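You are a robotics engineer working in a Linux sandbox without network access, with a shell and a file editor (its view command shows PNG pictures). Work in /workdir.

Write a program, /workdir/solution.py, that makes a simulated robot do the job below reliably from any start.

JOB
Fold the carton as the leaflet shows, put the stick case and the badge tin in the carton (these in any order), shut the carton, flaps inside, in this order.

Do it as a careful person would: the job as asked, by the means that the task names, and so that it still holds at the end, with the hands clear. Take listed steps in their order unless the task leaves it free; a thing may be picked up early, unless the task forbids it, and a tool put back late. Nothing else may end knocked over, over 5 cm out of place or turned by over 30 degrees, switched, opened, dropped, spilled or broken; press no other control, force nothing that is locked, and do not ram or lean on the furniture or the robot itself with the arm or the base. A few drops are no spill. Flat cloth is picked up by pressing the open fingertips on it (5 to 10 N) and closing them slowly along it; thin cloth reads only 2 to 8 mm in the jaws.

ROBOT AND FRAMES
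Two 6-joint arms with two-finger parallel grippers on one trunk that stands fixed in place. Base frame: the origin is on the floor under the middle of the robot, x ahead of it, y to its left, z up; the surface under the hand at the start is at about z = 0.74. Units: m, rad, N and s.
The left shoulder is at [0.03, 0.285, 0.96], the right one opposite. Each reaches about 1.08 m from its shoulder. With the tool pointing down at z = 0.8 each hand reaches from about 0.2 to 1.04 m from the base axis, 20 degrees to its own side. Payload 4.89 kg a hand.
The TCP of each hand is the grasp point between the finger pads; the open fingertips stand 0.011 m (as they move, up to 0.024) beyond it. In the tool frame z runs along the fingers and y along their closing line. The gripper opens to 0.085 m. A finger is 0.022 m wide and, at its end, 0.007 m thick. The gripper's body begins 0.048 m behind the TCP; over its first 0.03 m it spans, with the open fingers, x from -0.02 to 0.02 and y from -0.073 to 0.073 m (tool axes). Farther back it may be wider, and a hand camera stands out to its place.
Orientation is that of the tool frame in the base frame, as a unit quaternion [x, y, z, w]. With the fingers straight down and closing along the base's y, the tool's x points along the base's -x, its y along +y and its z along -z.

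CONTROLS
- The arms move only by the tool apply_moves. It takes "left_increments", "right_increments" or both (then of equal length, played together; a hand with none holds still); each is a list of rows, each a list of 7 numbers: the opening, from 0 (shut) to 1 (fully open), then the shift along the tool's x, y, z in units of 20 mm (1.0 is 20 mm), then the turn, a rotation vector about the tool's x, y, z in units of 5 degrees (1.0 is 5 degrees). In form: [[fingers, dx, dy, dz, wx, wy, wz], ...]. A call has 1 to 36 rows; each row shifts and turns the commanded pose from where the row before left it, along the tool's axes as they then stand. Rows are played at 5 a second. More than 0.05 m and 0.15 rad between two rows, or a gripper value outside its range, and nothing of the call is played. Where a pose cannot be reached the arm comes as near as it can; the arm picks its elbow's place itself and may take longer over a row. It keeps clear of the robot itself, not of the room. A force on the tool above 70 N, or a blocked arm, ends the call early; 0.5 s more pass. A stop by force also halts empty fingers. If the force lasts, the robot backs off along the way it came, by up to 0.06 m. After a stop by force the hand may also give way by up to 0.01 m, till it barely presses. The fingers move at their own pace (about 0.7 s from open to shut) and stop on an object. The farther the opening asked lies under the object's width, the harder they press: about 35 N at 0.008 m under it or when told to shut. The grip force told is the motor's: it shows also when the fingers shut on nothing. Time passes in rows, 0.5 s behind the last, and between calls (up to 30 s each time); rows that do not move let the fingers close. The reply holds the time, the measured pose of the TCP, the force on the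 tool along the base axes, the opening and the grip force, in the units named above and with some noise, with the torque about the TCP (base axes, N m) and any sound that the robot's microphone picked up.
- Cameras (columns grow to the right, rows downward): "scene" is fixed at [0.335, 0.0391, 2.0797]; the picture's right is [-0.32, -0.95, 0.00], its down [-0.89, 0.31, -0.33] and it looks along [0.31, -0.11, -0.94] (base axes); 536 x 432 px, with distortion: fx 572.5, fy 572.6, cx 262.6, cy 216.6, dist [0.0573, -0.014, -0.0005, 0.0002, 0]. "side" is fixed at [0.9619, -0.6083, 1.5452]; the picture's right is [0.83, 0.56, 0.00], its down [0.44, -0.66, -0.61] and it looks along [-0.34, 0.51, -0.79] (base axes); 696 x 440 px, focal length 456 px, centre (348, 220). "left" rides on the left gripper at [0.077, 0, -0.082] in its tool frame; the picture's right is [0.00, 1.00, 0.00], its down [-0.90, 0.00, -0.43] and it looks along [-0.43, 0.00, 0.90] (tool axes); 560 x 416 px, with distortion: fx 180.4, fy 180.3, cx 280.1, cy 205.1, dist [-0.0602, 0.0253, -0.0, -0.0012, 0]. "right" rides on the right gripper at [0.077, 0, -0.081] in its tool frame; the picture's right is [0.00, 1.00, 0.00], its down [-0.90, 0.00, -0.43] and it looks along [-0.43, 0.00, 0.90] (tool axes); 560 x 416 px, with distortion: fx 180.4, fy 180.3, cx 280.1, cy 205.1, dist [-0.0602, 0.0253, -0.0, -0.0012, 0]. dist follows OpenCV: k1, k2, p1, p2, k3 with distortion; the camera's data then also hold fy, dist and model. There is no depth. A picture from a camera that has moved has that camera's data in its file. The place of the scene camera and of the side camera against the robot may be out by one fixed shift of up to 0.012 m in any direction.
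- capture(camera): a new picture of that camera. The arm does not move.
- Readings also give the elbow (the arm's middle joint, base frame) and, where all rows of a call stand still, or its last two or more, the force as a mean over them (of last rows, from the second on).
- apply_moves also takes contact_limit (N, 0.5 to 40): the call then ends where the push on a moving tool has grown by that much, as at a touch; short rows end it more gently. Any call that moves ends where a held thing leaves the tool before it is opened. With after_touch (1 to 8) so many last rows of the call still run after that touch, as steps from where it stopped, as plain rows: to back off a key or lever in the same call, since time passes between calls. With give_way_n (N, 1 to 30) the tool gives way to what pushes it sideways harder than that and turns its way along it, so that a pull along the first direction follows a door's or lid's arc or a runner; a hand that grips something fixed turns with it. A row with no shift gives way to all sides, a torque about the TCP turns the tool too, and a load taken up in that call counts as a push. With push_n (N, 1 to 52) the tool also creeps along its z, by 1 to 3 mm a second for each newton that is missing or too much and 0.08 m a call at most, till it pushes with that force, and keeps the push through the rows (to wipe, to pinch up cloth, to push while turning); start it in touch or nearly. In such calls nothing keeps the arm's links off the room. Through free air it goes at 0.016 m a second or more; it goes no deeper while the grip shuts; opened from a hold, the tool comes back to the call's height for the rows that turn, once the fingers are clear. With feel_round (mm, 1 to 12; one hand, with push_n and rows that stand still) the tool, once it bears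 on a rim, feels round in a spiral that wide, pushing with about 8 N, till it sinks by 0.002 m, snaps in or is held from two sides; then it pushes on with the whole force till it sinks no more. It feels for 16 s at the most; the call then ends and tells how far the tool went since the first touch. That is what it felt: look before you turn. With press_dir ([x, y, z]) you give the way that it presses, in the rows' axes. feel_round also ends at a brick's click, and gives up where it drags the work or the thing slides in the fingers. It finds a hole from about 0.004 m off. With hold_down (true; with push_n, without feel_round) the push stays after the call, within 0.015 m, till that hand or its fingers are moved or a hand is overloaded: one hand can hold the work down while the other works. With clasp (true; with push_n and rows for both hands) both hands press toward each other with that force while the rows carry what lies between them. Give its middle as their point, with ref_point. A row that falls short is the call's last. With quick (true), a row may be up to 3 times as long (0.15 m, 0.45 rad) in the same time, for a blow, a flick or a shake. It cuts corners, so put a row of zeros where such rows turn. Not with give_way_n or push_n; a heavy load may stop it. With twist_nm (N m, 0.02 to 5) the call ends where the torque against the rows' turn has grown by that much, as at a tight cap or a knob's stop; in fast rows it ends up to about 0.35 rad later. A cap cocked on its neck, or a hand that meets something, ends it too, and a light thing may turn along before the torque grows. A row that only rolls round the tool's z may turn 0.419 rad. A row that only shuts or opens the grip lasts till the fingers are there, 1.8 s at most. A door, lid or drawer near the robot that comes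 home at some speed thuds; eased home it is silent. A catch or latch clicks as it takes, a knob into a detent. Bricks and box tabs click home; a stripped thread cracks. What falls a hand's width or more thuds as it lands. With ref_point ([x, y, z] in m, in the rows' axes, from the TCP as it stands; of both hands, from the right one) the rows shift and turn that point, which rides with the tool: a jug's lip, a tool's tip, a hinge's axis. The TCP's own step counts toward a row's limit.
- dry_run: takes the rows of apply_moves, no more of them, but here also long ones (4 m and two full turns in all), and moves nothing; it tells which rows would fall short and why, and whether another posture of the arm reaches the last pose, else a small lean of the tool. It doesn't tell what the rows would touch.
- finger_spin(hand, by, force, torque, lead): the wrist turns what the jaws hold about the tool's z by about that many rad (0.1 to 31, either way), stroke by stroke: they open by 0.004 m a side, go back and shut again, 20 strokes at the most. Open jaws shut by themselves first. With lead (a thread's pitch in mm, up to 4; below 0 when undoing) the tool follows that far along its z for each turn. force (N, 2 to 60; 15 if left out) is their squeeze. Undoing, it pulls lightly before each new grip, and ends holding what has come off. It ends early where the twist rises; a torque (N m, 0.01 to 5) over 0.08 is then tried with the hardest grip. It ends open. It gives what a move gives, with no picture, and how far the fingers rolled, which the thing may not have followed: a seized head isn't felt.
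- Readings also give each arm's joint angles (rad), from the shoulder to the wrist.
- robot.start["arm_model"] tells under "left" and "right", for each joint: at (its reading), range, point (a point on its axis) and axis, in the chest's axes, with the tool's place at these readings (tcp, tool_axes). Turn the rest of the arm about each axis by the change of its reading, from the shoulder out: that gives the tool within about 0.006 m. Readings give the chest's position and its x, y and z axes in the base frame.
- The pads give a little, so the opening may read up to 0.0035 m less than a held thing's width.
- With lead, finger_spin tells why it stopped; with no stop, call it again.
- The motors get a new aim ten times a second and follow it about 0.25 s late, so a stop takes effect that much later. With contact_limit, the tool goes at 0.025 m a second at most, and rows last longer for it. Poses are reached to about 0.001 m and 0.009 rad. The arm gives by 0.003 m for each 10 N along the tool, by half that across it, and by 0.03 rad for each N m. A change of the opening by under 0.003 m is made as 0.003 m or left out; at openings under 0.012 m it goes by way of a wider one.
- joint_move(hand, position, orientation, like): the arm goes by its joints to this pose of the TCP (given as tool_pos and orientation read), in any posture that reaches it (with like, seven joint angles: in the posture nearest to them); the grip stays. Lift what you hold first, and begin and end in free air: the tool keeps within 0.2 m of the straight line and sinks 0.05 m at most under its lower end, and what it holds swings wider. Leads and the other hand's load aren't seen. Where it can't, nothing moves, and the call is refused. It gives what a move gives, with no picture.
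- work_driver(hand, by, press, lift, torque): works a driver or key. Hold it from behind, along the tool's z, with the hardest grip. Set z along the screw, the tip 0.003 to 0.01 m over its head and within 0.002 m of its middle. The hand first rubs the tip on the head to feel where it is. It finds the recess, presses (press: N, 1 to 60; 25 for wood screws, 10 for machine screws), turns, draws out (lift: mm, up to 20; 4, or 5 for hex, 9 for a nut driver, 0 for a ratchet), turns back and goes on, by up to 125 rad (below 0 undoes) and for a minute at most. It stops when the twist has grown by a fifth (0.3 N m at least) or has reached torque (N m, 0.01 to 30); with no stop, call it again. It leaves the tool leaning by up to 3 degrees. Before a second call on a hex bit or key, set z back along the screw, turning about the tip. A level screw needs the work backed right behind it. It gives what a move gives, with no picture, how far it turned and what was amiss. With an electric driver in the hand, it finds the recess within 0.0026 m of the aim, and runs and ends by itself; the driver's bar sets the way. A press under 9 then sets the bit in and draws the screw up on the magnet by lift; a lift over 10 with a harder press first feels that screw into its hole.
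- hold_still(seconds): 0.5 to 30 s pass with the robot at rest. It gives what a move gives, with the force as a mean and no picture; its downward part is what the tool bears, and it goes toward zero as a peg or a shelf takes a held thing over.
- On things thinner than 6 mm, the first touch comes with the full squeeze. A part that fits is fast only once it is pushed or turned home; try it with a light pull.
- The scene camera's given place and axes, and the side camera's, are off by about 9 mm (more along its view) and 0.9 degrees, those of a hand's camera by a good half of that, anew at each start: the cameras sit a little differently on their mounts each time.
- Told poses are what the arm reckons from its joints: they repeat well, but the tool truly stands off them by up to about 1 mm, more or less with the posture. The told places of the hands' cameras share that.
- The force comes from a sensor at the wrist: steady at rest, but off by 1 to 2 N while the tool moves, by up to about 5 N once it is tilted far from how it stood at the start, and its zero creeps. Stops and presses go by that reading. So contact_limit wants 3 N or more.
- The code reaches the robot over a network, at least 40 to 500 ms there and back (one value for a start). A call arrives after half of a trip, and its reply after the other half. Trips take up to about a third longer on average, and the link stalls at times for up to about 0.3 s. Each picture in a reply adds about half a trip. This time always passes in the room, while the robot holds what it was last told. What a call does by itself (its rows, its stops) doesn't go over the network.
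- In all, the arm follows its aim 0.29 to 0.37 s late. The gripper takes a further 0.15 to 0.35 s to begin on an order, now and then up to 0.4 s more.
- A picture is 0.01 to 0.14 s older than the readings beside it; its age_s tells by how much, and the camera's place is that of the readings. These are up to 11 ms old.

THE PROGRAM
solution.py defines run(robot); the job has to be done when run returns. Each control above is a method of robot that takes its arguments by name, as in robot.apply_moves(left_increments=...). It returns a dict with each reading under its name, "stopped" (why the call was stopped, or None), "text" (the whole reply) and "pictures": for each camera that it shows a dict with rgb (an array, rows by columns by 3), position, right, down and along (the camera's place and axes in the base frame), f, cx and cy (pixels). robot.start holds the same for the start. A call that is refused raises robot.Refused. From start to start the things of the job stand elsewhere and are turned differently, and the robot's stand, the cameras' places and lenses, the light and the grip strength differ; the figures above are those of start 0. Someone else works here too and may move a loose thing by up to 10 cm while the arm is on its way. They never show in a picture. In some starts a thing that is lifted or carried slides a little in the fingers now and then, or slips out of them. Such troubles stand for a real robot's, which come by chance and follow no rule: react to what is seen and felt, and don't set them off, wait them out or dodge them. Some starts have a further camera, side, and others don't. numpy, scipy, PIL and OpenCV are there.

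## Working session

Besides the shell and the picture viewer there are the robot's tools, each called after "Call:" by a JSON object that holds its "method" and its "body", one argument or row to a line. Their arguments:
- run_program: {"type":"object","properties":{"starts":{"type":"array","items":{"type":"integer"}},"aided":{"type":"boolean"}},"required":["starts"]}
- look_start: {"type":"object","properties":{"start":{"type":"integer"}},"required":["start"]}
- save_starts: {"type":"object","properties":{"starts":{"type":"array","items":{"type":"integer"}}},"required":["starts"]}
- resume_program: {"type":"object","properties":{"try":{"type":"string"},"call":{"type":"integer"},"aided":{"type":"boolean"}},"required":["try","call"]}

Start 0 reads:
clock: 0.0
left_tool_pos: [0.6741, 0.1453, 0.991]
left_orientation: [0.002, 1.0, -0.003, 0.001]
left_ft_force: [0.0, 0.0, 0.0]
left_ft_torque: [0.0, 0.0, 0.0]
left_grip_width: 0.0851
left_gripper_force: 0.1
left_joint angles: [0.218, 0.443, 0.0, 1.415, 1.861, 1.566, 0.211]
left_elbow: [0.2369, 0.374, 1.3439]
right_tool_pos: [0.6676, -0.4193, 1.0657]
right_orientation: [0.0, 1.0, -0.001, 0.0]
right_ft_force: [0.0, 0.0, 0.0]
right_ft_torque: [0.0, 0.0, 0.0]
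right_grip_width: 0.0851
right_gripper_force: 0.1
right_joint angles: [-0.22, 0.251, 0.0, 1.484, 1.735, 1.573, -0.222]
right_elbow: [0.1652, -0.436, 1.3722]
chest position: [-0.0, 0.0, 0.9599]
chest axes: [[1.0, 0.0, 0.0], [0.0, 1.0, 0.0], [0.0, 0.0, 1.0]]
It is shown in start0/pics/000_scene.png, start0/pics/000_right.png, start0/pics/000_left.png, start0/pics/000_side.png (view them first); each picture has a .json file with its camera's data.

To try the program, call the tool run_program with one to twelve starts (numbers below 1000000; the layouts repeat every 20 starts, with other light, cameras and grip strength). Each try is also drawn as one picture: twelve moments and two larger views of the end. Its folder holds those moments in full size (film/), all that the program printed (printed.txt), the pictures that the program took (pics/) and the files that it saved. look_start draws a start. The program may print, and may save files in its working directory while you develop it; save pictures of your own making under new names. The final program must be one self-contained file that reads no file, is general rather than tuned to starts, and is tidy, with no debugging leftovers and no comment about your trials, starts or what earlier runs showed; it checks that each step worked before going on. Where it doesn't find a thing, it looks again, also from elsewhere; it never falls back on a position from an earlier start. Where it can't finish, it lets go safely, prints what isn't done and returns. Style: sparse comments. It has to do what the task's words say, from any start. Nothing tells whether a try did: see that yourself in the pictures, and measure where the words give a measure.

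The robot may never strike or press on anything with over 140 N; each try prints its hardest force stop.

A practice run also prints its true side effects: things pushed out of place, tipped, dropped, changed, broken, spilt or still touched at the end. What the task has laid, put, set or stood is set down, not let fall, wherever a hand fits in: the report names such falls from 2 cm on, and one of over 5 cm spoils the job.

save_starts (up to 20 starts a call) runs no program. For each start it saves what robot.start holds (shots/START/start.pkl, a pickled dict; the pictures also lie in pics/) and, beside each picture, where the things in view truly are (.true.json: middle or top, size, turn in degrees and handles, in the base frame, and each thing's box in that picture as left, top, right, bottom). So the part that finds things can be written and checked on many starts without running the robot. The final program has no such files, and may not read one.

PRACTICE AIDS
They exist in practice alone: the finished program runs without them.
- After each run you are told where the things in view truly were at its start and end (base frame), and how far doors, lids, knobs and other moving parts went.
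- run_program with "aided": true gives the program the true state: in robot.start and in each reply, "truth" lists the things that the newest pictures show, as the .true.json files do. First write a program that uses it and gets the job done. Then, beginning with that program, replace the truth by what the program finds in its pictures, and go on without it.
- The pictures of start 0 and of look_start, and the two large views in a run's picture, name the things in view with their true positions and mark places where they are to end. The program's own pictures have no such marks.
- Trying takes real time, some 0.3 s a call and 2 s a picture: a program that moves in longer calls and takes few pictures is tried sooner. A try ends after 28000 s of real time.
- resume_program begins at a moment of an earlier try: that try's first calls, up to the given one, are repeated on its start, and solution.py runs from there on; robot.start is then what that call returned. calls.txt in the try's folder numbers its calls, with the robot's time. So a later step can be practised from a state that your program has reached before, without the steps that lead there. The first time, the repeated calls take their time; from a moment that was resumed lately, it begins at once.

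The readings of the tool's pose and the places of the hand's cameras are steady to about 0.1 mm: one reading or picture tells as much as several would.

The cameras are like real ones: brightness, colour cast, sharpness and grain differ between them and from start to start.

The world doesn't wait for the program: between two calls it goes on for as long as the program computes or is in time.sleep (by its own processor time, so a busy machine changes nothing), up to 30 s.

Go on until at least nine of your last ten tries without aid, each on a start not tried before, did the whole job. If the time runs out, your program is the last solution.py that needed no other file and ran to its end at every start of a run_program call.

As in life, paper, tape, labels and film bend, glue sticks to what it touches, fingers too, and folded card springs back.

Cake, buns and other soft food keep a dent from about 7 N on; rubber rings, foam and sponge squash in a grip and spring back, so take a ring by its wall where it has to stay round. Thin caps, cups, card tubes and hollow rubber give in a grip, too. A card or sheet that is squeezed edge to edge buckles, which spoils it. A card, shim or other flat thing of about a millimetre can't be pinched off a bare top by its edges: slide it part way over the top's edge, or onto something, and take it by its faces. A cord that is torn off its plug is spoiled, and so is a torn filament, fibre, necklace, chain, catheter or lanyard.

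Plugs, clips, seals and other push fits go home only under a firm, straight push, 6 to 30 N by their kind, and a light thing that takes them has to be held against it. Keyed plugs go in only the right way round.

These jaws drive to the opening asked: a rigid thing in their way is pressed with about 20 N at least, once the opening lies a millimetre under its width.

```bash
cd /workdir; ls -laR . | head -50; for f in start0/pics/*.json; do echo $f; cat $f; echo; done; nproc; free -g; python3 -V; pip list 2>/dev/null
```

```text
.:
total 16
drwxr-xr-x  4 agent agent 4096 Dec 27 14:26 .
drwxr-xr-x 22 root  root  4096 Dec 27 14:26 ..
drwxr-xr-x  2 agent agent 4096 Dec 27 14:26 pics
drwxr-xr-x  3 agent agent 4096 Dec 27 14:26 start0

./pics:
total 8
drwxr-xr-x 2 agent agent 4096 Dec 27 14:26 .
drwxr-xr-x 4 agent agent 4096 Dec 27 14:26 ..

./start0:
total 12
drwxr-xr-x 3 agent agent 4096 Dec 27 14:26 .
drwxr-xr-x 4 agent agent 4096 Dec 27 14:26 ..
drwxr-xr-x 2 agent agent 4096 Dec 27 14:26 pics

./start0/pics:
total 1416
drwxr-xr-x 2 agent agent   4096 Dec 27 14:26 .
drwxr-xr-x 3 agent agent   4096 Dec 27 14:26 ..
-rw-r--r-- 1 agent agent    272 Jan  1  1970 000_left.json
-rw-r--r-- 1 agent agent 334665 Jan  1  1970 000_left.png
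-rw-r--r-- 1 agent agent    269 Jan  1  1970 000_right.json
-rw-r--r-- 1 agent agent 291635 Jan  1  1970 000_right.png
-rw-r--r-- 1 agent agent    275 Jan  1  1970 000_scene.json
-rw-r--r-- 1 agent agent 305581 Jan  1  1970 000_scene.png
-rw-r--r-- 1 agent agent    198 Jan  1  1970 000_side.json
-rw-r--r-- 1 agent agent 485435 Jan  1  1970 000_side.png
start0/pics/000_left.json
{"position": [0.5975, 0.1464, 1.0725], "right": [0.0069, 1.0, -0.005], "down": [0.9027, -0.004, 0.4303], "along": [0.4303, -0.0074, -0.9026], "f": 180.4, "cx": 280.1, "cy": 205.1, "fy": 180.3, "dist": [-0.0602, 0.0253, -0.0, -0.0012, 0], "model": "radial", "age_s": 0.052}
start0/pics/000_right.json
{"position": [0.5905, -0.419, 1.1468], "right": [-0.0003, 1.0, 0.0], "down": [0.9031, 0.0003, 0.4295], "along": [0.4295, 0.0002, -0.9031], "f": 180.4, "cx": 280.1, "cy": 205.1, "fy": 180.3, "dist": [-0.0602, 0.0253, -0.0, -0.0012, 0], "model": "radial", "age_s": 0.035}
start0/pics/000_scene.json
{"position": [0.335, 0.0391, 2.0797], "right": [-0.3241, -0.946, 0.0], "down": [-0.8923, 0.3057, -0.3321], "along": [0.3142, -0.1076, -0.9432], "f": 572.5, "cx": 262.6, "cy": 216.6, "fy": 572.6, "dist": [0.0573, -0.014, -0.0005, 0.0002, 0], "model": "radial", "age_s": 0.044}
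start0/pics/000_side.json
{"position": [0.9619, -0.6083, 1.5452], "right": [0.8299, 0.5579, 0.0], "down": [0.4419, -0.6574, -0.6103], "along": [-0.3405, 0.5065, -0.7921], "f": 455.7, "cx": 348.0, "cy": 220.0, "age_s": 0.055}
2
               total        used        free      shared  buff/cache   available
Mem:               3           0           3           0           0           3
Swap:              0           0           0
Python 3.13.15
```

View /workdir/start0/pics/000_scene.png

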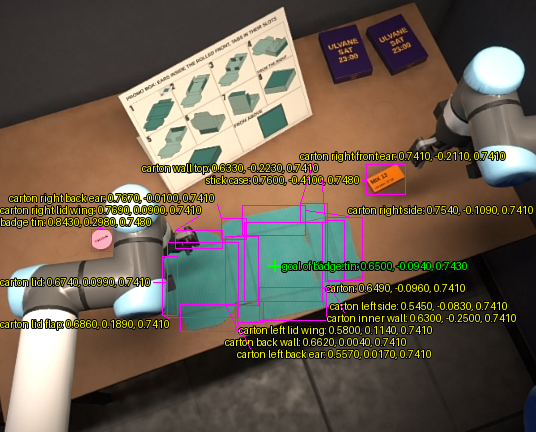

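View /workdir/start0/pics/000_side.png

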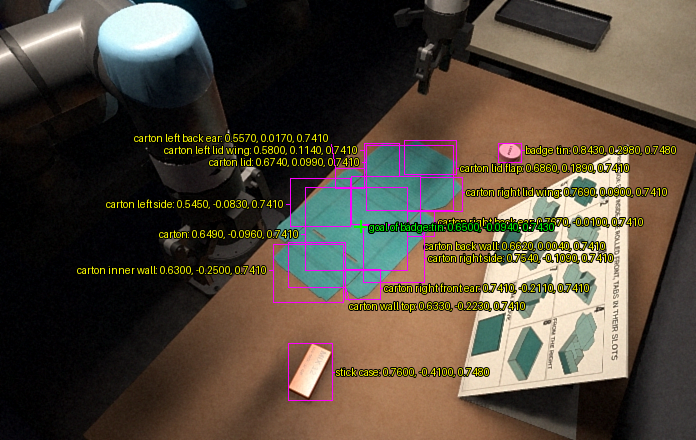

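View /workdir/start0/pics/000_left.png

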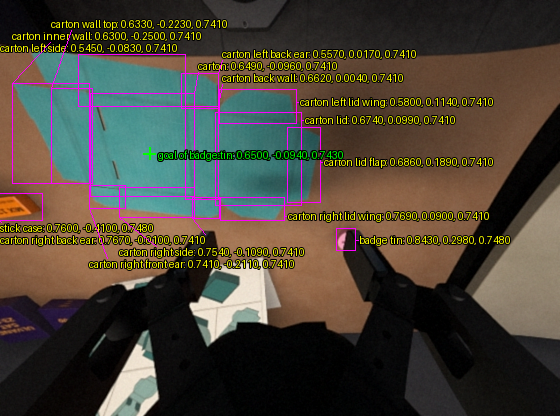

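View /workdir/start0/pics/000_right.png

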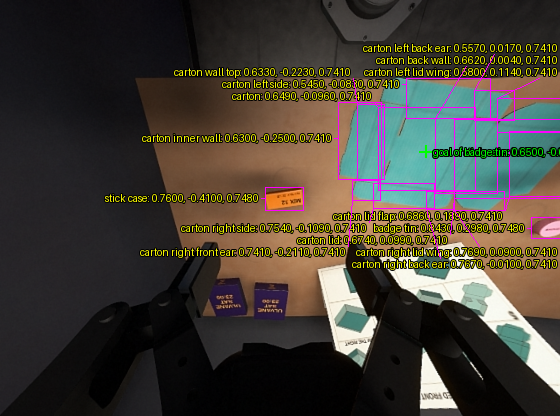

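Call:
{"method": "save_starts", "body": {
  "starts": [0,1,2,3,4,5,6,7,8,9,10,11,12,13,14,15,16,17,18,19]
}}

```text
shots/0: start.pkl, pics/000_scene.true.json, pics/000_right.true.json, pics/000_left.true.json, pics/000_side.true.json
shots/1: start.pkl, pics/000_scene.true.json, pics/000_right.true.json, pics/000_left.true.json, pics/000_side.true.json
shots/2: start.pkl, pics/000_scene.true.json, pics/000_right.true.json, pics/000_left.true.json, pics/000_side.true.json
shots/3: start.pkl, pics/000_scene.true.json, pics/000_right.true.json, pics/000_left.true.json, pics/000_side.true.json
shots/4: start.pkl, pics/000_scene.true.json, pics/000_right.true.json, pics/000_left.true.json, pics/000_side.true.json
shots/5: start.pkl, pics/000_scene.true.json, pics/000_right.true.json, pics/000_left.true.json, pics/000_side.true.json
shots/6: start.pkl, pics/000_scene.true.json, pics/000_right.true.json, pics/000_left.true.json, pics/000_side.true.json
shots/7: start.pkl, pics/000_scene.true.json, pics/000_right.true.json, pics/000_left.true.json, pics/000_side.true.json
shots/8: start.pkl, pics/000_scene.true.json, pics/000_right.true.json, pics/000_left.true.json, pics/000_side.true.json
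shots/9: start.pkl, pics/000_scene.true.json, pics/000_right.true.json, pics/000_left.true.json, pics/000_side.true.json
shots/10: start.pkl, pics/000_scene.true.json, pics/000_right.true.json, pics/000_left.true.json, pics/000_side.true.json
shots/11: start.pkl, pics/000_scene.true.json, pics/000_right.true.json, pics/000_left.true.json, pics/000_side.true.json
shots/12: start.pkl, pics/000_scene.true.json, pics/000_right.true.json, pics/000_left.true.json, pics/000_side.true.json
shots/13: start.pkl, pics/000_scene.true.json, pics/000_right.true.json, pics/000_left.true.json, pics/000_side.true.json
shots/14: start.pkl, pics/000_scene.true.json, pics/000_right.true.json, pics/000_left.true.json, pics/000_side.true.json
shots/15: start.pkl, pics/000_scene.true.json, pics/000_right.true.json, pics/000_left.true.json, pics/000_side.true.json
shots/16: start.pkl, pics/000_scene.true.json, pics/000_right.true.json, pics/000_left.true.json, pics/000_side.true.json
shots/17: start.pkl, pics/000_scene.true.json, pics/000_right.true.json, pics/000_left.true.json, pics/000_side.true.json
shots/18: start.pkl, pics/000_scene.true.json, pics/000_right.true.json, pics/000_left.true.json, pics/000_side.true.json
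shots/19: start.pkl, pics/000_scene.true.json, pics/000_right.true.json, pics/000_left.true.json, pics/000_side.true.json
```

```bash
cd /workdir; ls shots/0 shots/0/pics; cat shots/0/pics/000_scene.true.json; echo; python3 -c "
import pickle
d=pickle.load(open('shots/0/start.pkl','rb'))
for k,v in d.items():
    if k=='pictures':
        for c,p in v.items(): print(c,{a:(b if a!='rgb' else b.shape) for a,b in p.items()})
    else: print(k,v)
"; python3 -c "
import numpy,scipy,cv2,PIL; print(numpy.__version__,scipy.__version__,cv2.__version__,PIL.__version__)"; python3 -c "import matplotlib"; python3 -c "import mujoco"; which gcc g++ cc
```

```text
shots/0:
pics
start.pkl

shots/0/pics:
000_left.json
000_left.png
000_left.true.json
000_right.json
000_right.png
000_right.true.json
000_scene.json
000_scene.png
000_scene.true.json
000_side.json
000_side.png
000_side.true.json
{"time_s": 0.0, "things": [{"name": "carton", "centre": [0.649, -0.096, 0.741], "size": [0.163, 0.153, 0.003], "yaw": -7.0, "tilt": 0, "foot_top_z": [0.74, 0.743], "box": [244, 222, 322, 301]}, {"name": "stick case", "centre": [0.76, -0.41, 0.748], "size": [0.088, 0.04, 0.017], "yaw": -81.0, "tilt": 0, "foot_top_z": [0.74, 0.757], "box": [366, 164, 405, 194]}, {"name": "carton inside", "top": [0.65, -0.094, 0.743], "size": [0.136, 0.116], "yaw": -7.0}, {"name": "badge tin", "centre": [0.843, 0.298, 0.748], "size": [0.051, 0.051, 0.017], "yaw": 98.0, "tilt": 0, "foot_top_z": [0.74, 0.757], "box": [91, 229, 113, 251]}, {"name": "carton lid flap", "centre": [0.686, 0.189, 0.741], "handles": [[0.687, 0.201, 0.741]], "moves": "turns", "axis": [0.99, -0.13, 0.0], "pivot": [0.683, 0.17, 0.741], "now": 0.0, "shut_open": [90.0, 0.0], "box": [162, 256, 177, 315]}, {"name": "carton lid", "centre": [0.674, 0.099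, 0.741], "moves": "turns", "axis": [0.99, -0.13, 0.0], "pivot": [0.665, 0.028, 0.741], "now": 0.0, "shut_open": [90.0, 0.0], "box": [167, 242, 238, 317]}, {"name": "carton left lid wing", "centre": [0.58, 0.114, 0.741], "handles": [[0.568, 0.126, 0.741]], "moves": "turns", "axis": [0.13, 0.99, 0.0], "pivot": [0.598, 0.109, 0.741], "now": 0.0, "shut_open": [90.0, 0.0], "box": [180, 304, 235, 331]}, {"name": "carton right lid wing", "centre": [0.769, 0.09, 0.741], "handles": [[0.784, 0.099, 0.741]], "moves": "turns", "axis": [-0.13, -0.99, 0.0], "pivot": [0.751, 0.089, 0.741], "now": 0.0, "shut_open": [90.0, 0.0], "box": [175, 230, 222, 248]}, {"name": "carton back wall", "centre": [0.662, 0.004, 0.741], "moves": "turns", "axis": [0.99, -0.13, 0.0], "pivot": [0.659, -0.02, 0.741], "now": -0.0, "shut_open": [90.0, 0.0], "box": [225, 236, 258, 305]}, {"name": "carton left back ear", "centre": [0.557, 0.017, 0.741], "handles": [[0.57, 0.036, 0.741]], "moves": "turns", "axis": [0.99, -0.13, 0.0], "pivot": [0.553, -0.01, 0.741], "now": 0.0, "shut_open": [90.0, 0.0], "box": [237, 301, 263, 322]}, {"name": "carton right back ear", "centre": [0.767, -0.01, 0.741], "handles": [[0.765, 0.011, 0.741]], "moves": "turns", "axis": [0.99, -0.13, 0.0], "pivot": [0.764, -0.037, 0.741], "now": 0.0, "shut_open": [90.0, 0.0], "box": [221, 218, 246, 239]}, {"name": "carton left side", "centre": [0.545, -0.083, 0.741], "moves": "turns", "axis": [0.13, 0.99, 0.0], "pivot": [0.569, -0.086, 0.741], "now": -0.0, "shut_open": [90.0, 0.0], "box": [259, 287, 326, 320]}, {"name": "carton right side", "centre": [0.754, -0.109, 0.741], "moves": "turns", "axis": [-0.13, -0.99, 0.0], "pivot": [0.73, -0.106, 0.741], "now": -0.0, "shut_open": [90.0, 0.0], "box": [242, 205, 305, 235]}, {"name": "carton inner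 wall", "centre": [0.63, -0.25, 0.741], "handles": [[0.628, -0.265, 0.741]], "moves": "turns", "axis": [-0.99, 0.13, 0.0], "pivot": [0.633, -0.226, 0.741], "now": 0.0, "shut_open": [90.0, 0.0], "box": [327, 217, 362, 280]}, {"name": "carton wall top", "centre": [0.633, -0.223, 0.741], "moves": "turns", "axis": [-0.99, 0.13, 0.0], "pivot": [0.634, -0.22, 0.741], "now": -0.0, "shut_open": [90.0, 0.0], "box": [325, 220, 344, 281]}, {"name": "carton right front ear", "centre": [0.741, -0.211, 0.741], "handles": [[0.734, -0.233, 0.741]], "moves": "turns", "axis": [-0.99, 0.13, 0.0], "pivot": [0.746, -0.182, 0.741], "now": -0.0, "shut_open": [90.0, 0.0], "box": [300, 203, 327, 222]}]}
stopped None
text clock: 0.0
left_tool_pos: [0.6741, 0.1453, 0.991]
left_orientation: [0.002, 1.0, -0.003, 0.001]
left_ft_force: [0.0, 0.0, 0.0]
left_ft_torque: [0.0, 0.0, 0.0]
left_grip_width: 0.0851
left_gripper_force: 0.1
left_joint angles: [0.218, 0.443, 0.0, 1.415, 1.861, 1.566, 0.211]
left_elbow: [0.2369, 0.374, 1.3439]
right_tool_pos: [0.6676, -0.4193, 1.0657]
right_orientation: [0.0, 1.0, -0.001, 0.0]
right_ft_force: [0.0, 0.0, 0.0]
right_ft_torque: [0.0, 0.0, 0.0]
right_grip_width: 0.0851
right_gripper_force: 0.1
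right_joint angles: [-0.22, 0.251, 0.0, 1.484, 1.735, 1.573, -0.222]
right_elbow: [0.1652, -0.436, 1.3722]
chest position: [-0.0, 0.0, 0.9599]
chest axes: [[1.0, 0.0, 0.0], [0.0, 1.0, 0.0], [0.0, 0.0, 1.0]]
clock 0.0
left_tool_pos [0.6741, 0.1453, 0.991]
left_orientation [0.002, 1.0, -0.003, 0.001]
left_ft_force [0.0, 0.0, 0.0]
left_ft_torque [0.0, 0.0, 0.0]
left_grip_width 0.0851
left_gripper_force 0.1
left_joint angles [0.218, 0.443, 0.0, 1.415, 1.861, 1.566, 0.211]
left_elbow [0.2369, 0.374, 1.3439]
right_tool_pos [0.6676, -0.4193, 1.0657]
right_orientation [0.0, 1.0, -0.001, 0.0]
right_ft_force [0.0, 0.0, 0.0]
right_ft_torque [0.0, 0.0, 0.0]
right_grip_width 0.0851
right_gripper_force 0.1
right_joint angles [-0.22, 0.251, 0.0, 1.484, 1.735, 1.573, -0.222]
right_elbow [0.1652, -0.436, 1.3722]
chest position [-0.0, 0.0, 0.9599]
chest axes [[1.0, 0.0, 0.0], [0.0, 1.0, 0.0], [0.0, 0.0, 1.0]]
scene {'position': array([0.335 , 0.0391, 2.0797]), 'right': array([-0.3241, -0.946 ,  0.    ]), 'down': array([-0.8923,  0.3057, -0.3321]), 'along': array([ 0.3142, -0.1076, -0.9432]), 'f': 572.5, 'cx': 262.6, 'cy': 216.6, 'fy': 572.6, 'dist': array([ 0.0573, -0.014 , -0.0005,  0.0002,  0.    ]), 'model': 'radial', 'age_s': 0.044, 'rgb': (432, 536, 3)}
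right {'position': array([ 0.5905, -0.419 ,  1.1468]), 'right': array([-3.e-04,  1.e+00,  0.e+00]), 'down': array([9.031e-01, 3.000e-04, 4.295e-01]), 'along': array([ 4.295e-01,  2.000e-04, -9.031e-01]), 'f': 180.4, 'cx': 280.1, 'cy': 205.1, 'fy': 180.3, 'dist': array([-0.0602,  0.0253, -0.    , -0.0012,  0.    ]), 'model': 'radial', 'age_s': 0.035, 'rgb': (416, 560, 3)}
left {'position': array([0.5975, 0.1464, 1.0725]), 'right': array([ 0.0069,  1.    , -0.005 ]), 'down': array([ 0.9027, -0.004 ,  0.4303]), 'along': array([ 0.4303, -0.0074, -0.9026]), 'f': 180.4, 'cx': 280.1, 'cy': 205.1, 'fy': 180.3, 'dist': array([-0.0602,  0.0253, -0.    , -0.0012,  0.    ]), 'model': 'radial', 'age_s': 0.052, 'rgb': (416, 560, 3)}
side {'position': array([ 0.9619, -0.6083,  1.5452]), 'right': array([0.8299, 0.5579, 0.    ]), 'down': array([ 0.4419, -0.6574, -0.6103]), 'along': array([-0.3405,  0.5065, -0.7921]), 'f': 455.7, 'cx': 348.0, 'cy': 220.0, 'age_s': 0.055, 'rgb': (440, 696, 3)}
arm_model {'left': {'at': [0.21782, 0.44366, 0.0, 1.41459, 1.86104, 1.56521, 0.21171], 'range': [[-2.96706, 2.96706], [-1.65806, 1.95477], [0.0, 0.0], [0.03491, 2.86234], [-1.15192, 4.76475], [-2.96706, 2.96706], [-3.05433, 3.05433]], 'point': [[0.06, 0.42, 0.0], [0.0302, 0.2853, 0.0], [0.0302, 0.2853, 0.0], [0.2366, 0.3737, 0.3838], [0.6037, 0.2925, 0.2727], [0.5762, 0.1685, 0.2727], [0.674, 0.1463, 0.1729]], 'axis': [[0.0, 0.0, -1.0], [0.2161, 0.9764, 0.0], [0.0, 0.0, 0.0], [0.2161, 0.9764, 0.0], [-0.2161, -0.9764, 0.0], [0.9764, -0.2161, 0.0027], [-0.0014, 0.006, 1.0]], 'slides': [False, False, False, False, False, False, False], 'tcp': [0.6742, 0.1454, 0.0309], 'tool_axes': [[-1.0, 0.0061, -0.0014], [0.0061, 1.0, -0.006], [0.0014, -0.006, -1.0]]}, 'right': {'at': [-0.22044, 0.25185, 0.0, 1.48283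, 1.73538, 1.57184, -0.22131], 'range': [[-2.96706, 2.96706], [-1.65806, 1.95477], [0.0, 0.0], [0.03491, 2.86234], [-1.15192, 4.76475], [-2.96706, 2.96706], [-3.05433, 3.05433]], 'point': [[0.06, -0.42, 0.0], [0.0902, -0.2853, 0.0], [0.0902, -0.2853, 0.0], [0.1649, -0.4363, 0.4116], [0.5422, -0.5209, 0.3476], [0.57, -0.397, 0.3476], [0.6676, -0.4189, 0.2477]], 'axis': [[0.0, 0.0, 1.0], [0.2187, 0.9758, 0.0], [0.0, 0.0, 0.0], [0.2187, 0.9758, 0.0], [-0.2187, -0.9758, 0.0], [-0.9758, 0.2187, -0.0007], [0.0005, -0.0012, -1.0]], 'slides': [False, False, False, False, False, False, False], 'tcp': [0.6677, -0.4191, 0.1057], 'tool_axes': [[-1.0, -0.0009, -0.0005], [-0.0009, 1.0, -0.0012], [0.0005, -0.0012, -1.0]]}}
2.3.5 1.16.1 4.12.0 12.3.0Traceback (most recent call last):
  File "<string>", line 1, in <module>
    import matplotlib
ModuleNotFoundError: No module named 'matplotlib'
which: no gcc in (/usr/local/sbin:/usr/local/bin:/usr/sbin:/usr/bin:/sbin:/bin)
which: no g++ in (/usr/local/sbin:/usr/local/bin:/usr/sbin:/usr/bin:/sbin:/bin)
which: no cc in (/usr/local/sbin:/usr/local/bin:/usr/sbin:/usr/bin:/sbin:/bin)
```

```bash
cd /workdir; cat > summ.py <<'E'
import json,glob,pickle
for s in range(20):
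    th={}
    for f in glob.glob(f'shots/{s}/pics/*.true.json'):
        for t in json.load(open(f))['things']: th[t['name']]=t
    d=pickle.load(open(f'shots/{s}/start.pkl','rb'))
    print(s, list(d['pictures']), d['left_tool_pos'], d['right_tool_pos'], d['chest position'])
    for n,t in th.items():
        if n.startswith('carton ') and n!='carton inside': continue
        print('    ',n,t.get('centre',t.get('top')),t.get('size'),t.get('yaw'),t.get('foot_top_z'))
    print('    lid', th['carton lid']['centre'], len(th))
E
python3 summ.py
python3 -c "
from PIL import Image
ims=[Image.open(f'shots/{s}/pics/000_scene.png') for s in range(20)]
print([i.size for i in ims])
for k in range(2):
  W=Image.new('RGB',(540*4,440*3))
  for j,i in enumerate(ims[k*10:k*10+10]): W.paste(i,((j%4)*540,(j//4)*440))
  W.save(f'pics/scenes{k}.png')
"
```

```text
0 ['scene', 'right', 'left', 'side'] [0.6741, 0.1453, 0.991] [0.6676, -0.4193, 1.0657] [-0.0, 0.0, 0.9599]
     carton [0.649, -0.096, 0.741] [0.163, 0.153, 0.003] -7.0 [0.74, 0.743]
     stick case [0.76, -0.41, 0.748] [0.088, 0.04, 0.017] -81.0 [0.74, 0.757]
     carton inside [0.65, -0.094, 0.743] [0.136, 0.116] -7.0 None
     badge tin [0.843, 0.298, 0.748] [0.051, 0.051, 0.017] 98.0 [0.74, 0.757]
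    lid [0.674, 0.099, 0.741] 16
1 ['scene', 'right', 'left', 'side'] [0.6485, 0.2939, 1.0272] [0.5716, -0.173, 1.0709] [0.0001, 0.0001, 0.9599]
     carton [0.693, 0.011, 0.741] [0.163, 0.153, 0.003] 33.0 [0.74, 0.743]
     stick case [0.911, -0.181, 0.748] [0.088, 0.04, 0.017] -40.0 [0.74, 0.757]
     carton inside [0.692, 0.012, 0.743] [0.136, 0.116] 33.0 None
     badge tin [0.724, 0.427, 0.748] [0.051, 0.051, 0.017] 15.0 [0.74, 0.757]
    lid [0.586, 0.175, 0.741] 16
2 ['scene', 'right', 'left', 'side'] [0.6045, 0.3653, 1.0311] [0.5118, -0.2283, 1.0642] [-0.0001, 0.0, 0.96]
     carton [0.64, 0.012, 0.741] [0.163, 0.153, 0.003] -19.0 [0.74, 0.743]
     stick case [0.607, -0.318, 0.748] [0.088, 0.04, 0.017] -50.0 [0.74, 0.757]
     carton inside [0.641, 0.013, 0.743] [0.136, 0.116] -19.0 None
     badge tin [0.621, 0.467, 0.748] [0.051, 0.051, 0.017] -131.0 [0.74, 0.757]
    lid [0.704, 0.197, 0.741] 16
3 ['scene', 'right', 'left', 'side'] [0.6494, 0.3948, 0.9866] [0.6356, -0.2494, 0.9857] [0.0001, 0.0, 0.9599]
     carton [0.708, 0.063, 0.741] [0.163, 0.153, 0.003] 8.0 [0.74, 0.743]
     stick case [0.636, -0.277, 0.748] [0.088, 0.04, 0.017] -82.0 [0.74, 0.757]
     carton inside [0.708, 0.064, 0.743] [0.136, 0.116] 8.0 None
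     badge tin [0.768, 0.457, 0.748] [0.051, 0.051, 0.017] -68.0 [0.74, 0.757]
    lid [0.681, 0.257, 0.741] 16
4 ['scene', 'right', 'left', 'side'] [0.5124, 0.3964, 1.0612] [0.6603, -0.1727, 0.9848] [0.0, -0.0001, 0.9599]
     carton [0.847, 0.176, 0.741] [0.163, 0.153, 0.003] 165.0 [0.74, 0.743]
     stick case [0.776, -0.277, 0.748] [0.088, 0.04, 0.017] 160.0 [0.74, 0.757]
     carton inside [0.847, 0.175, 0.743] [0.136, 0.116] 165.0 None
     badge tin [0.798, 0.42, 0.748] [0.051, 0.051, 0.017] -112.0 [0.74, 0.757]
    lid [0.797, -0.013, 0.741] 13
5 ['scene', 'right', 'left', 'side'] [0.5781, 0.2183, 1.0134] [0.6404, -0.2791, 1.0164] [0.0, -0.0001, 0.96]
     carton [0.683, -0.025, 0.741] [0.163, 0.153, 0.003] 29.0 [0.74, 0.743]
     stick case [0.833, -0.443, 0.748] [0.088, 0.04, 0.017] 164.0 [0.74, 0.757]
     carton inside [0.682, -0.024, 0.743] [0.136, 0.116] 29.0 None
     badge tin [0.792, 0.239, 0.748] [0.051, 0.051, 0.017] 54.0 [0.74, 0.757]
    lid [0.588, 0.146, 0.741] 16
6 ['scene', 'right', 'left', 'side'] [0.6513, 0.3027, 1.0487] [0.5403, -0.2805, 1.0226] [-0.0001, -0.0002, 0.9599]
     carton [0.663, -0.05, 0.741] [0.163, 0.153, 0.003] 8.0 [0.74, 0.743]
     stick case [0.861, -0.063, 0.748] [0.088, 0.04, 0.017] 154.0 [0.74, 0.757]
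     carton inside [0.663, -0.048, 0.743] [0.136, 0.116] 8.0 None
     badge tin [0.846, 0.116, 0.748] [0.051, 0.051, 0.017] 86.0 [0.74, 0.757]
    lid [0.635, 0.144, 0.741] 16
7 ['scene', 'right', 'left', 'side'] [0.6578, 0.2786, 1.041] [0.712, -0.3756, 1.0372] [-0.0002, -0.0, 0.9599]
     carton [0.771, -0.06, 0.741] [0.163, 0.153, 0.003] -22.0 [0.74, 0.743]
     stick case [0.69, -0.434, 0.748] [0.088, 0.04, 0.017] -14.0 [0.74, 0.757]
     carton inside [0.772, -0.059, 0.743] [0.136, 0.116] -22.0 None
     badge tin [0.768, 0.315, 0.748] [0.051, 0.051, 0.017] -120.0 [0.74, 0.757]
    lid [0.846, 0.121, 0.741] 16
8 ['scene', 'right', 'left', 'side'] [0.6282, 0.4059, 1.0417] [0.5538, -0.0878, 0.9831] [0.0001, 0.0, 0.9601]
     carton [0.652, 0.089, 0.741] [0.163, 0.153, 0.003] 11.0 [0.74, 0.743]
     stick case [0.579, -0.197, 0.748] [0.088, 0.04, 0.017] 174.0 [0.74, 0.757]
     carton inside [0.651, 0.091, 0.743] [0.136, 0.116] 11.0 None
     badge tin [0.712, 0.434, 0.748] [0.051, 0.051, 0.017] 116.0 [0.74, 0.757]
    lid [0.613, 0.282, 0.741] 16
9 ['scene', 'right', 'left', 'side'] [0.7187, 0.2709, 0.9973] [0.5891, -0.2754, 1.0741] [0.0001, -0.0001, 0.9599]
     carton [0.653, 0.039, 0.741] [0.163, 0.153, 0.003] 155.0 [0.74, 0.743]
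     stick case [0.794, -0.376, 0.748] [0.088, 0.04, 0.017] -135.0 [0.74, 0.757]
     carton inside [0.652, 0.037, 0.743] [0.136, 0.116] 155.0 None
     badge tin [0.798, 0.346, 0.748] [0.051, 0.051, 0.017] -104.0 [0.74, 0.757]
    lid [0.57, -0.139, 0.741] 16
10 ['scene', 'right', 'left', 'side'] [0.5465, 0.1242, 1.0115] [0.5348, -0.2928, 1.0761] [-0.0001, -0.0, 0.9603]
     carton [0.743, -0.119, 0.741] [0.163, 0.153, 0.003] -6.0 [0.74, 0.743]
     stick case [0.76, -0.418, 0.748] [0.088, 0.04, 0.017] -161.0 [0.74, 0.757]
     carton inside [0.743, -0.118, 0.743] [0.136, 0.116] -6.0 None
     badge tin [0.789, 0.318, 0.748] [0.051, 0.051, 0.017] 174.0 [0.74, 0.757]
    lid [0.764, 0.076, 0.741] 16
11 ['scene', 'right', 'left', 'side'] [0.6905, 0.2199, 1.0225] [0.5872, -0.2335, 1.0772] [-0.0001, -0.0, 0.9601]
     carton [0.735, -0.037, 0.741] [0.163, 0.153, 0.003] -7.0 [0.74, 0.743]
     stick case [0.765, -0.315, 0.748] [0.088, 0.04, 0.017] -65.0 [0.74, 0.757]
     carton inside [0.735, -0.035, 0.743] [0.136, 0.116] -7.0 None
     badge tin [0.627, 0.274, 0.748] [0.051, 0.051, 0.017] -135.0 [0.74, 0.757]
    lid [0.76, 0.158, 0.741] 16
12 ['scene', 'right', 'left', 'side'] [0.5358, 0.1647, 1.049] [0.5742, -0.2742, 1.0442] [-0.0001, 0.0001, 0.9599]
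     carton [0.646, -0.072, 0.741] [0.163, 0.153, 0.003] 163.0 [0.74, 0.743]
     stick case [0.676, -0.483, 0.748] [0.088, 0.04, 0.017] -156.0 [0.74, 0.757]
     carton inside [0.646, -0.074, 0.743] [0.136, 0.116] 163.0 None
     badge tin [0.548, 0.313, 0.748] [0.051, 0.051, 0.017] -172.0 [0.74, 0.757]
    lid [0.589, -0.26, 0.741] 16
13 ['scene', 'right', 'left', 'side'] [0.6419, 0.3054, 1.0632] [0.5713, -0.2127, 1.0725] [0.0, -0.0, 0.9601]
     carton [0.793, 0.029, 0.741] [0.163, 0.153, 0.003] 13.0 [0.74, 0.743]
     stick case [0.861, -0.277, 0.748] [0.088, 0.04, 0.017] 166.0 [0.74, 0.757]
     carton inside [0.793, 0.031, 0.743] [0.136, 0.116] 13.0 None
     badge tin [0.635, 0.366, 0.748] [0.051, 0.051, 0.017] -166.0 [0.74, 0.757]
    lid [0.749, 0.221, 0.741] 16
14 ['scene', 'right', 'left', 'side'] [0.6577, 0.3348, 1.0242] [0.675, -0.3278, 0.9788] [0.0001, -0.0, 0.9599]
     carton [0.645, 0.021, 0.741] [0.163, 0.153, 0.003] 18.0 [0.74, 0.743]
     stick case [0.773, -0.354, 0.748] [0.088, 0.04, 0.017] 49.0 [0.74, 0.757]
     carton inside [0.644, 0.023, 0.743] [0.136, 0.116] 18.0 None
     badge tin [0.878, 0.277, 0.748] [0.051, 0.051, 0.017] -55.0 [0.74, 0.757]
    lid [0.585, 0.208, 0.741] 16
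15 ['scene', 'right', 'left', 'side'] [0.542, 0.1437, 1.0432] [0.6135, -0.3374, 1.0625] [-0.0002, 0.0, 0.96]
     carton [0.618, -0.019, 0.741] [0.163, 0.153, 0.003] 154.0 [0.74, 0.743]
     stick case [0.638, -0.415, 0.748] [0.088, 0.04, 0.017] 58.0 [0.74, 0.757]
     carton inside [0.617, -0.02, 0.743] [0.136, 0.116] 154.0 None
     badge tin [0.814, 0.258, 0.748] [0.051, 0.051, 0.017] -71.0 [0.74, 0.757]
    lid [0.533, -0.196, 0.741] 16
16 ['scene', 'right', 'left', 'side'] [0.5485, 0.4695, 0.994] [0.5446, -0.1332, 1.0534] [-0.0001, 0.0, 0.9601]
     carton [0.662, 0.181, 0.741] [0.163, 0.153, 0.003] 166.0 [0.74, 0.743]
     stick case [0.777, -0.152, 0.748] [0.088, 0.04, 0.017] 92.0 [0.74, 0.757]
     carton inside [0.662, 0.18, 0.743] [0.136, 0.116] 166.0 None
     badge tin [0.692, 0.415, 0.748] [0.051, 0.051, 0.017] -18.0 [0.74, 0.757]
    lid [0.614, -0.009, 0.741] 16
17 ['scene', 'right', 'left', 'side'] [0.6332, 0.3689, 1.0127] [0.5953, -0.1776, 1.0759] [-0.0001, 0.0, 0.9597]
     carton [0.555, 0.023, 0.741] [0.163, 0.153, 0.003] 33.0 [0.74, 0.743]
     stick case [0.642, -0.252, 0.748] [0.088, 0.04, 0.017] -11.0 [0.74, 0.757]
     carton inside [0.554, 0.025, 0.743] [0.136, 0.116] 33.0 None
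     badge tin [0.526, 0.486, 0.748] [0.051, 0.051, 0.017] 107.0 [0.74, 0.757]
     leaflet [0.883, 0.203, 0.873] [0.42, 0.193, 0.265] -83.0 [0.74, 1.005]
    lid [0.447, 0.187, 0.741] 16
18 ['scene', 'right', 'left', 'side'] [0.5706, 0.3077, 1.0076] [0.525, -0.1956, 1.0293] [0.0, -0.0, 0.96]
     carton [0.719, 0.034, 0.741] [0.163, 0.153, 0.003] 131.0 [0.74, 0.743]
     stick case [0.735, -0.339, 0.748] [0.088, 0.04, 0.017] 140.0 [0.74, 0.757]
     carton inside [0.718, 0.033, 0.743] [0.136, 0.116] 131.0 None
     badge tin [0.841, 0.3, 0.748] [0.051, 0.051, 0.017] 81.0 [0.74, 0.757]
    lid [0.571, -0.094, 0.741] 16
19 ['scene', 'right', 'left', 'side'] [0.5383, 0.1561, 1.0293] [0.5222, -0.4202, 1.0792] [0.0, -0.0, 0.9599]
     carton [0.676, -0.133, 0.741] [0.163, 0.153, 0.003] 31.0 [0.74, 0.743]
     stick case [0.592, -0.422, 0.748] [0.088, 0.04, 0.017] -115.0 [0.74, 0.757]
     carton inside [0.675, -0.131, 0.743] [0.136, 0.116] 31.0 None
     badge tin [0.751, 0.154, 0.748] [0.051, 0.051, 0.017] -24.0 [0.74, 0.757]
    lid [0.575, 0.036, 0.741] 16
[(536, 432), (536, 432), (536, 432), (536, 432), (536, 432), (536, 432), (536, 432), (536, 432), (536, 432), (536, 432), (536, 432), (536, 432), (536, 432), (536, 432), (536, 432), (536, 432), (536, 432), (536, 432), (536, 432), (536, 432)]
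```

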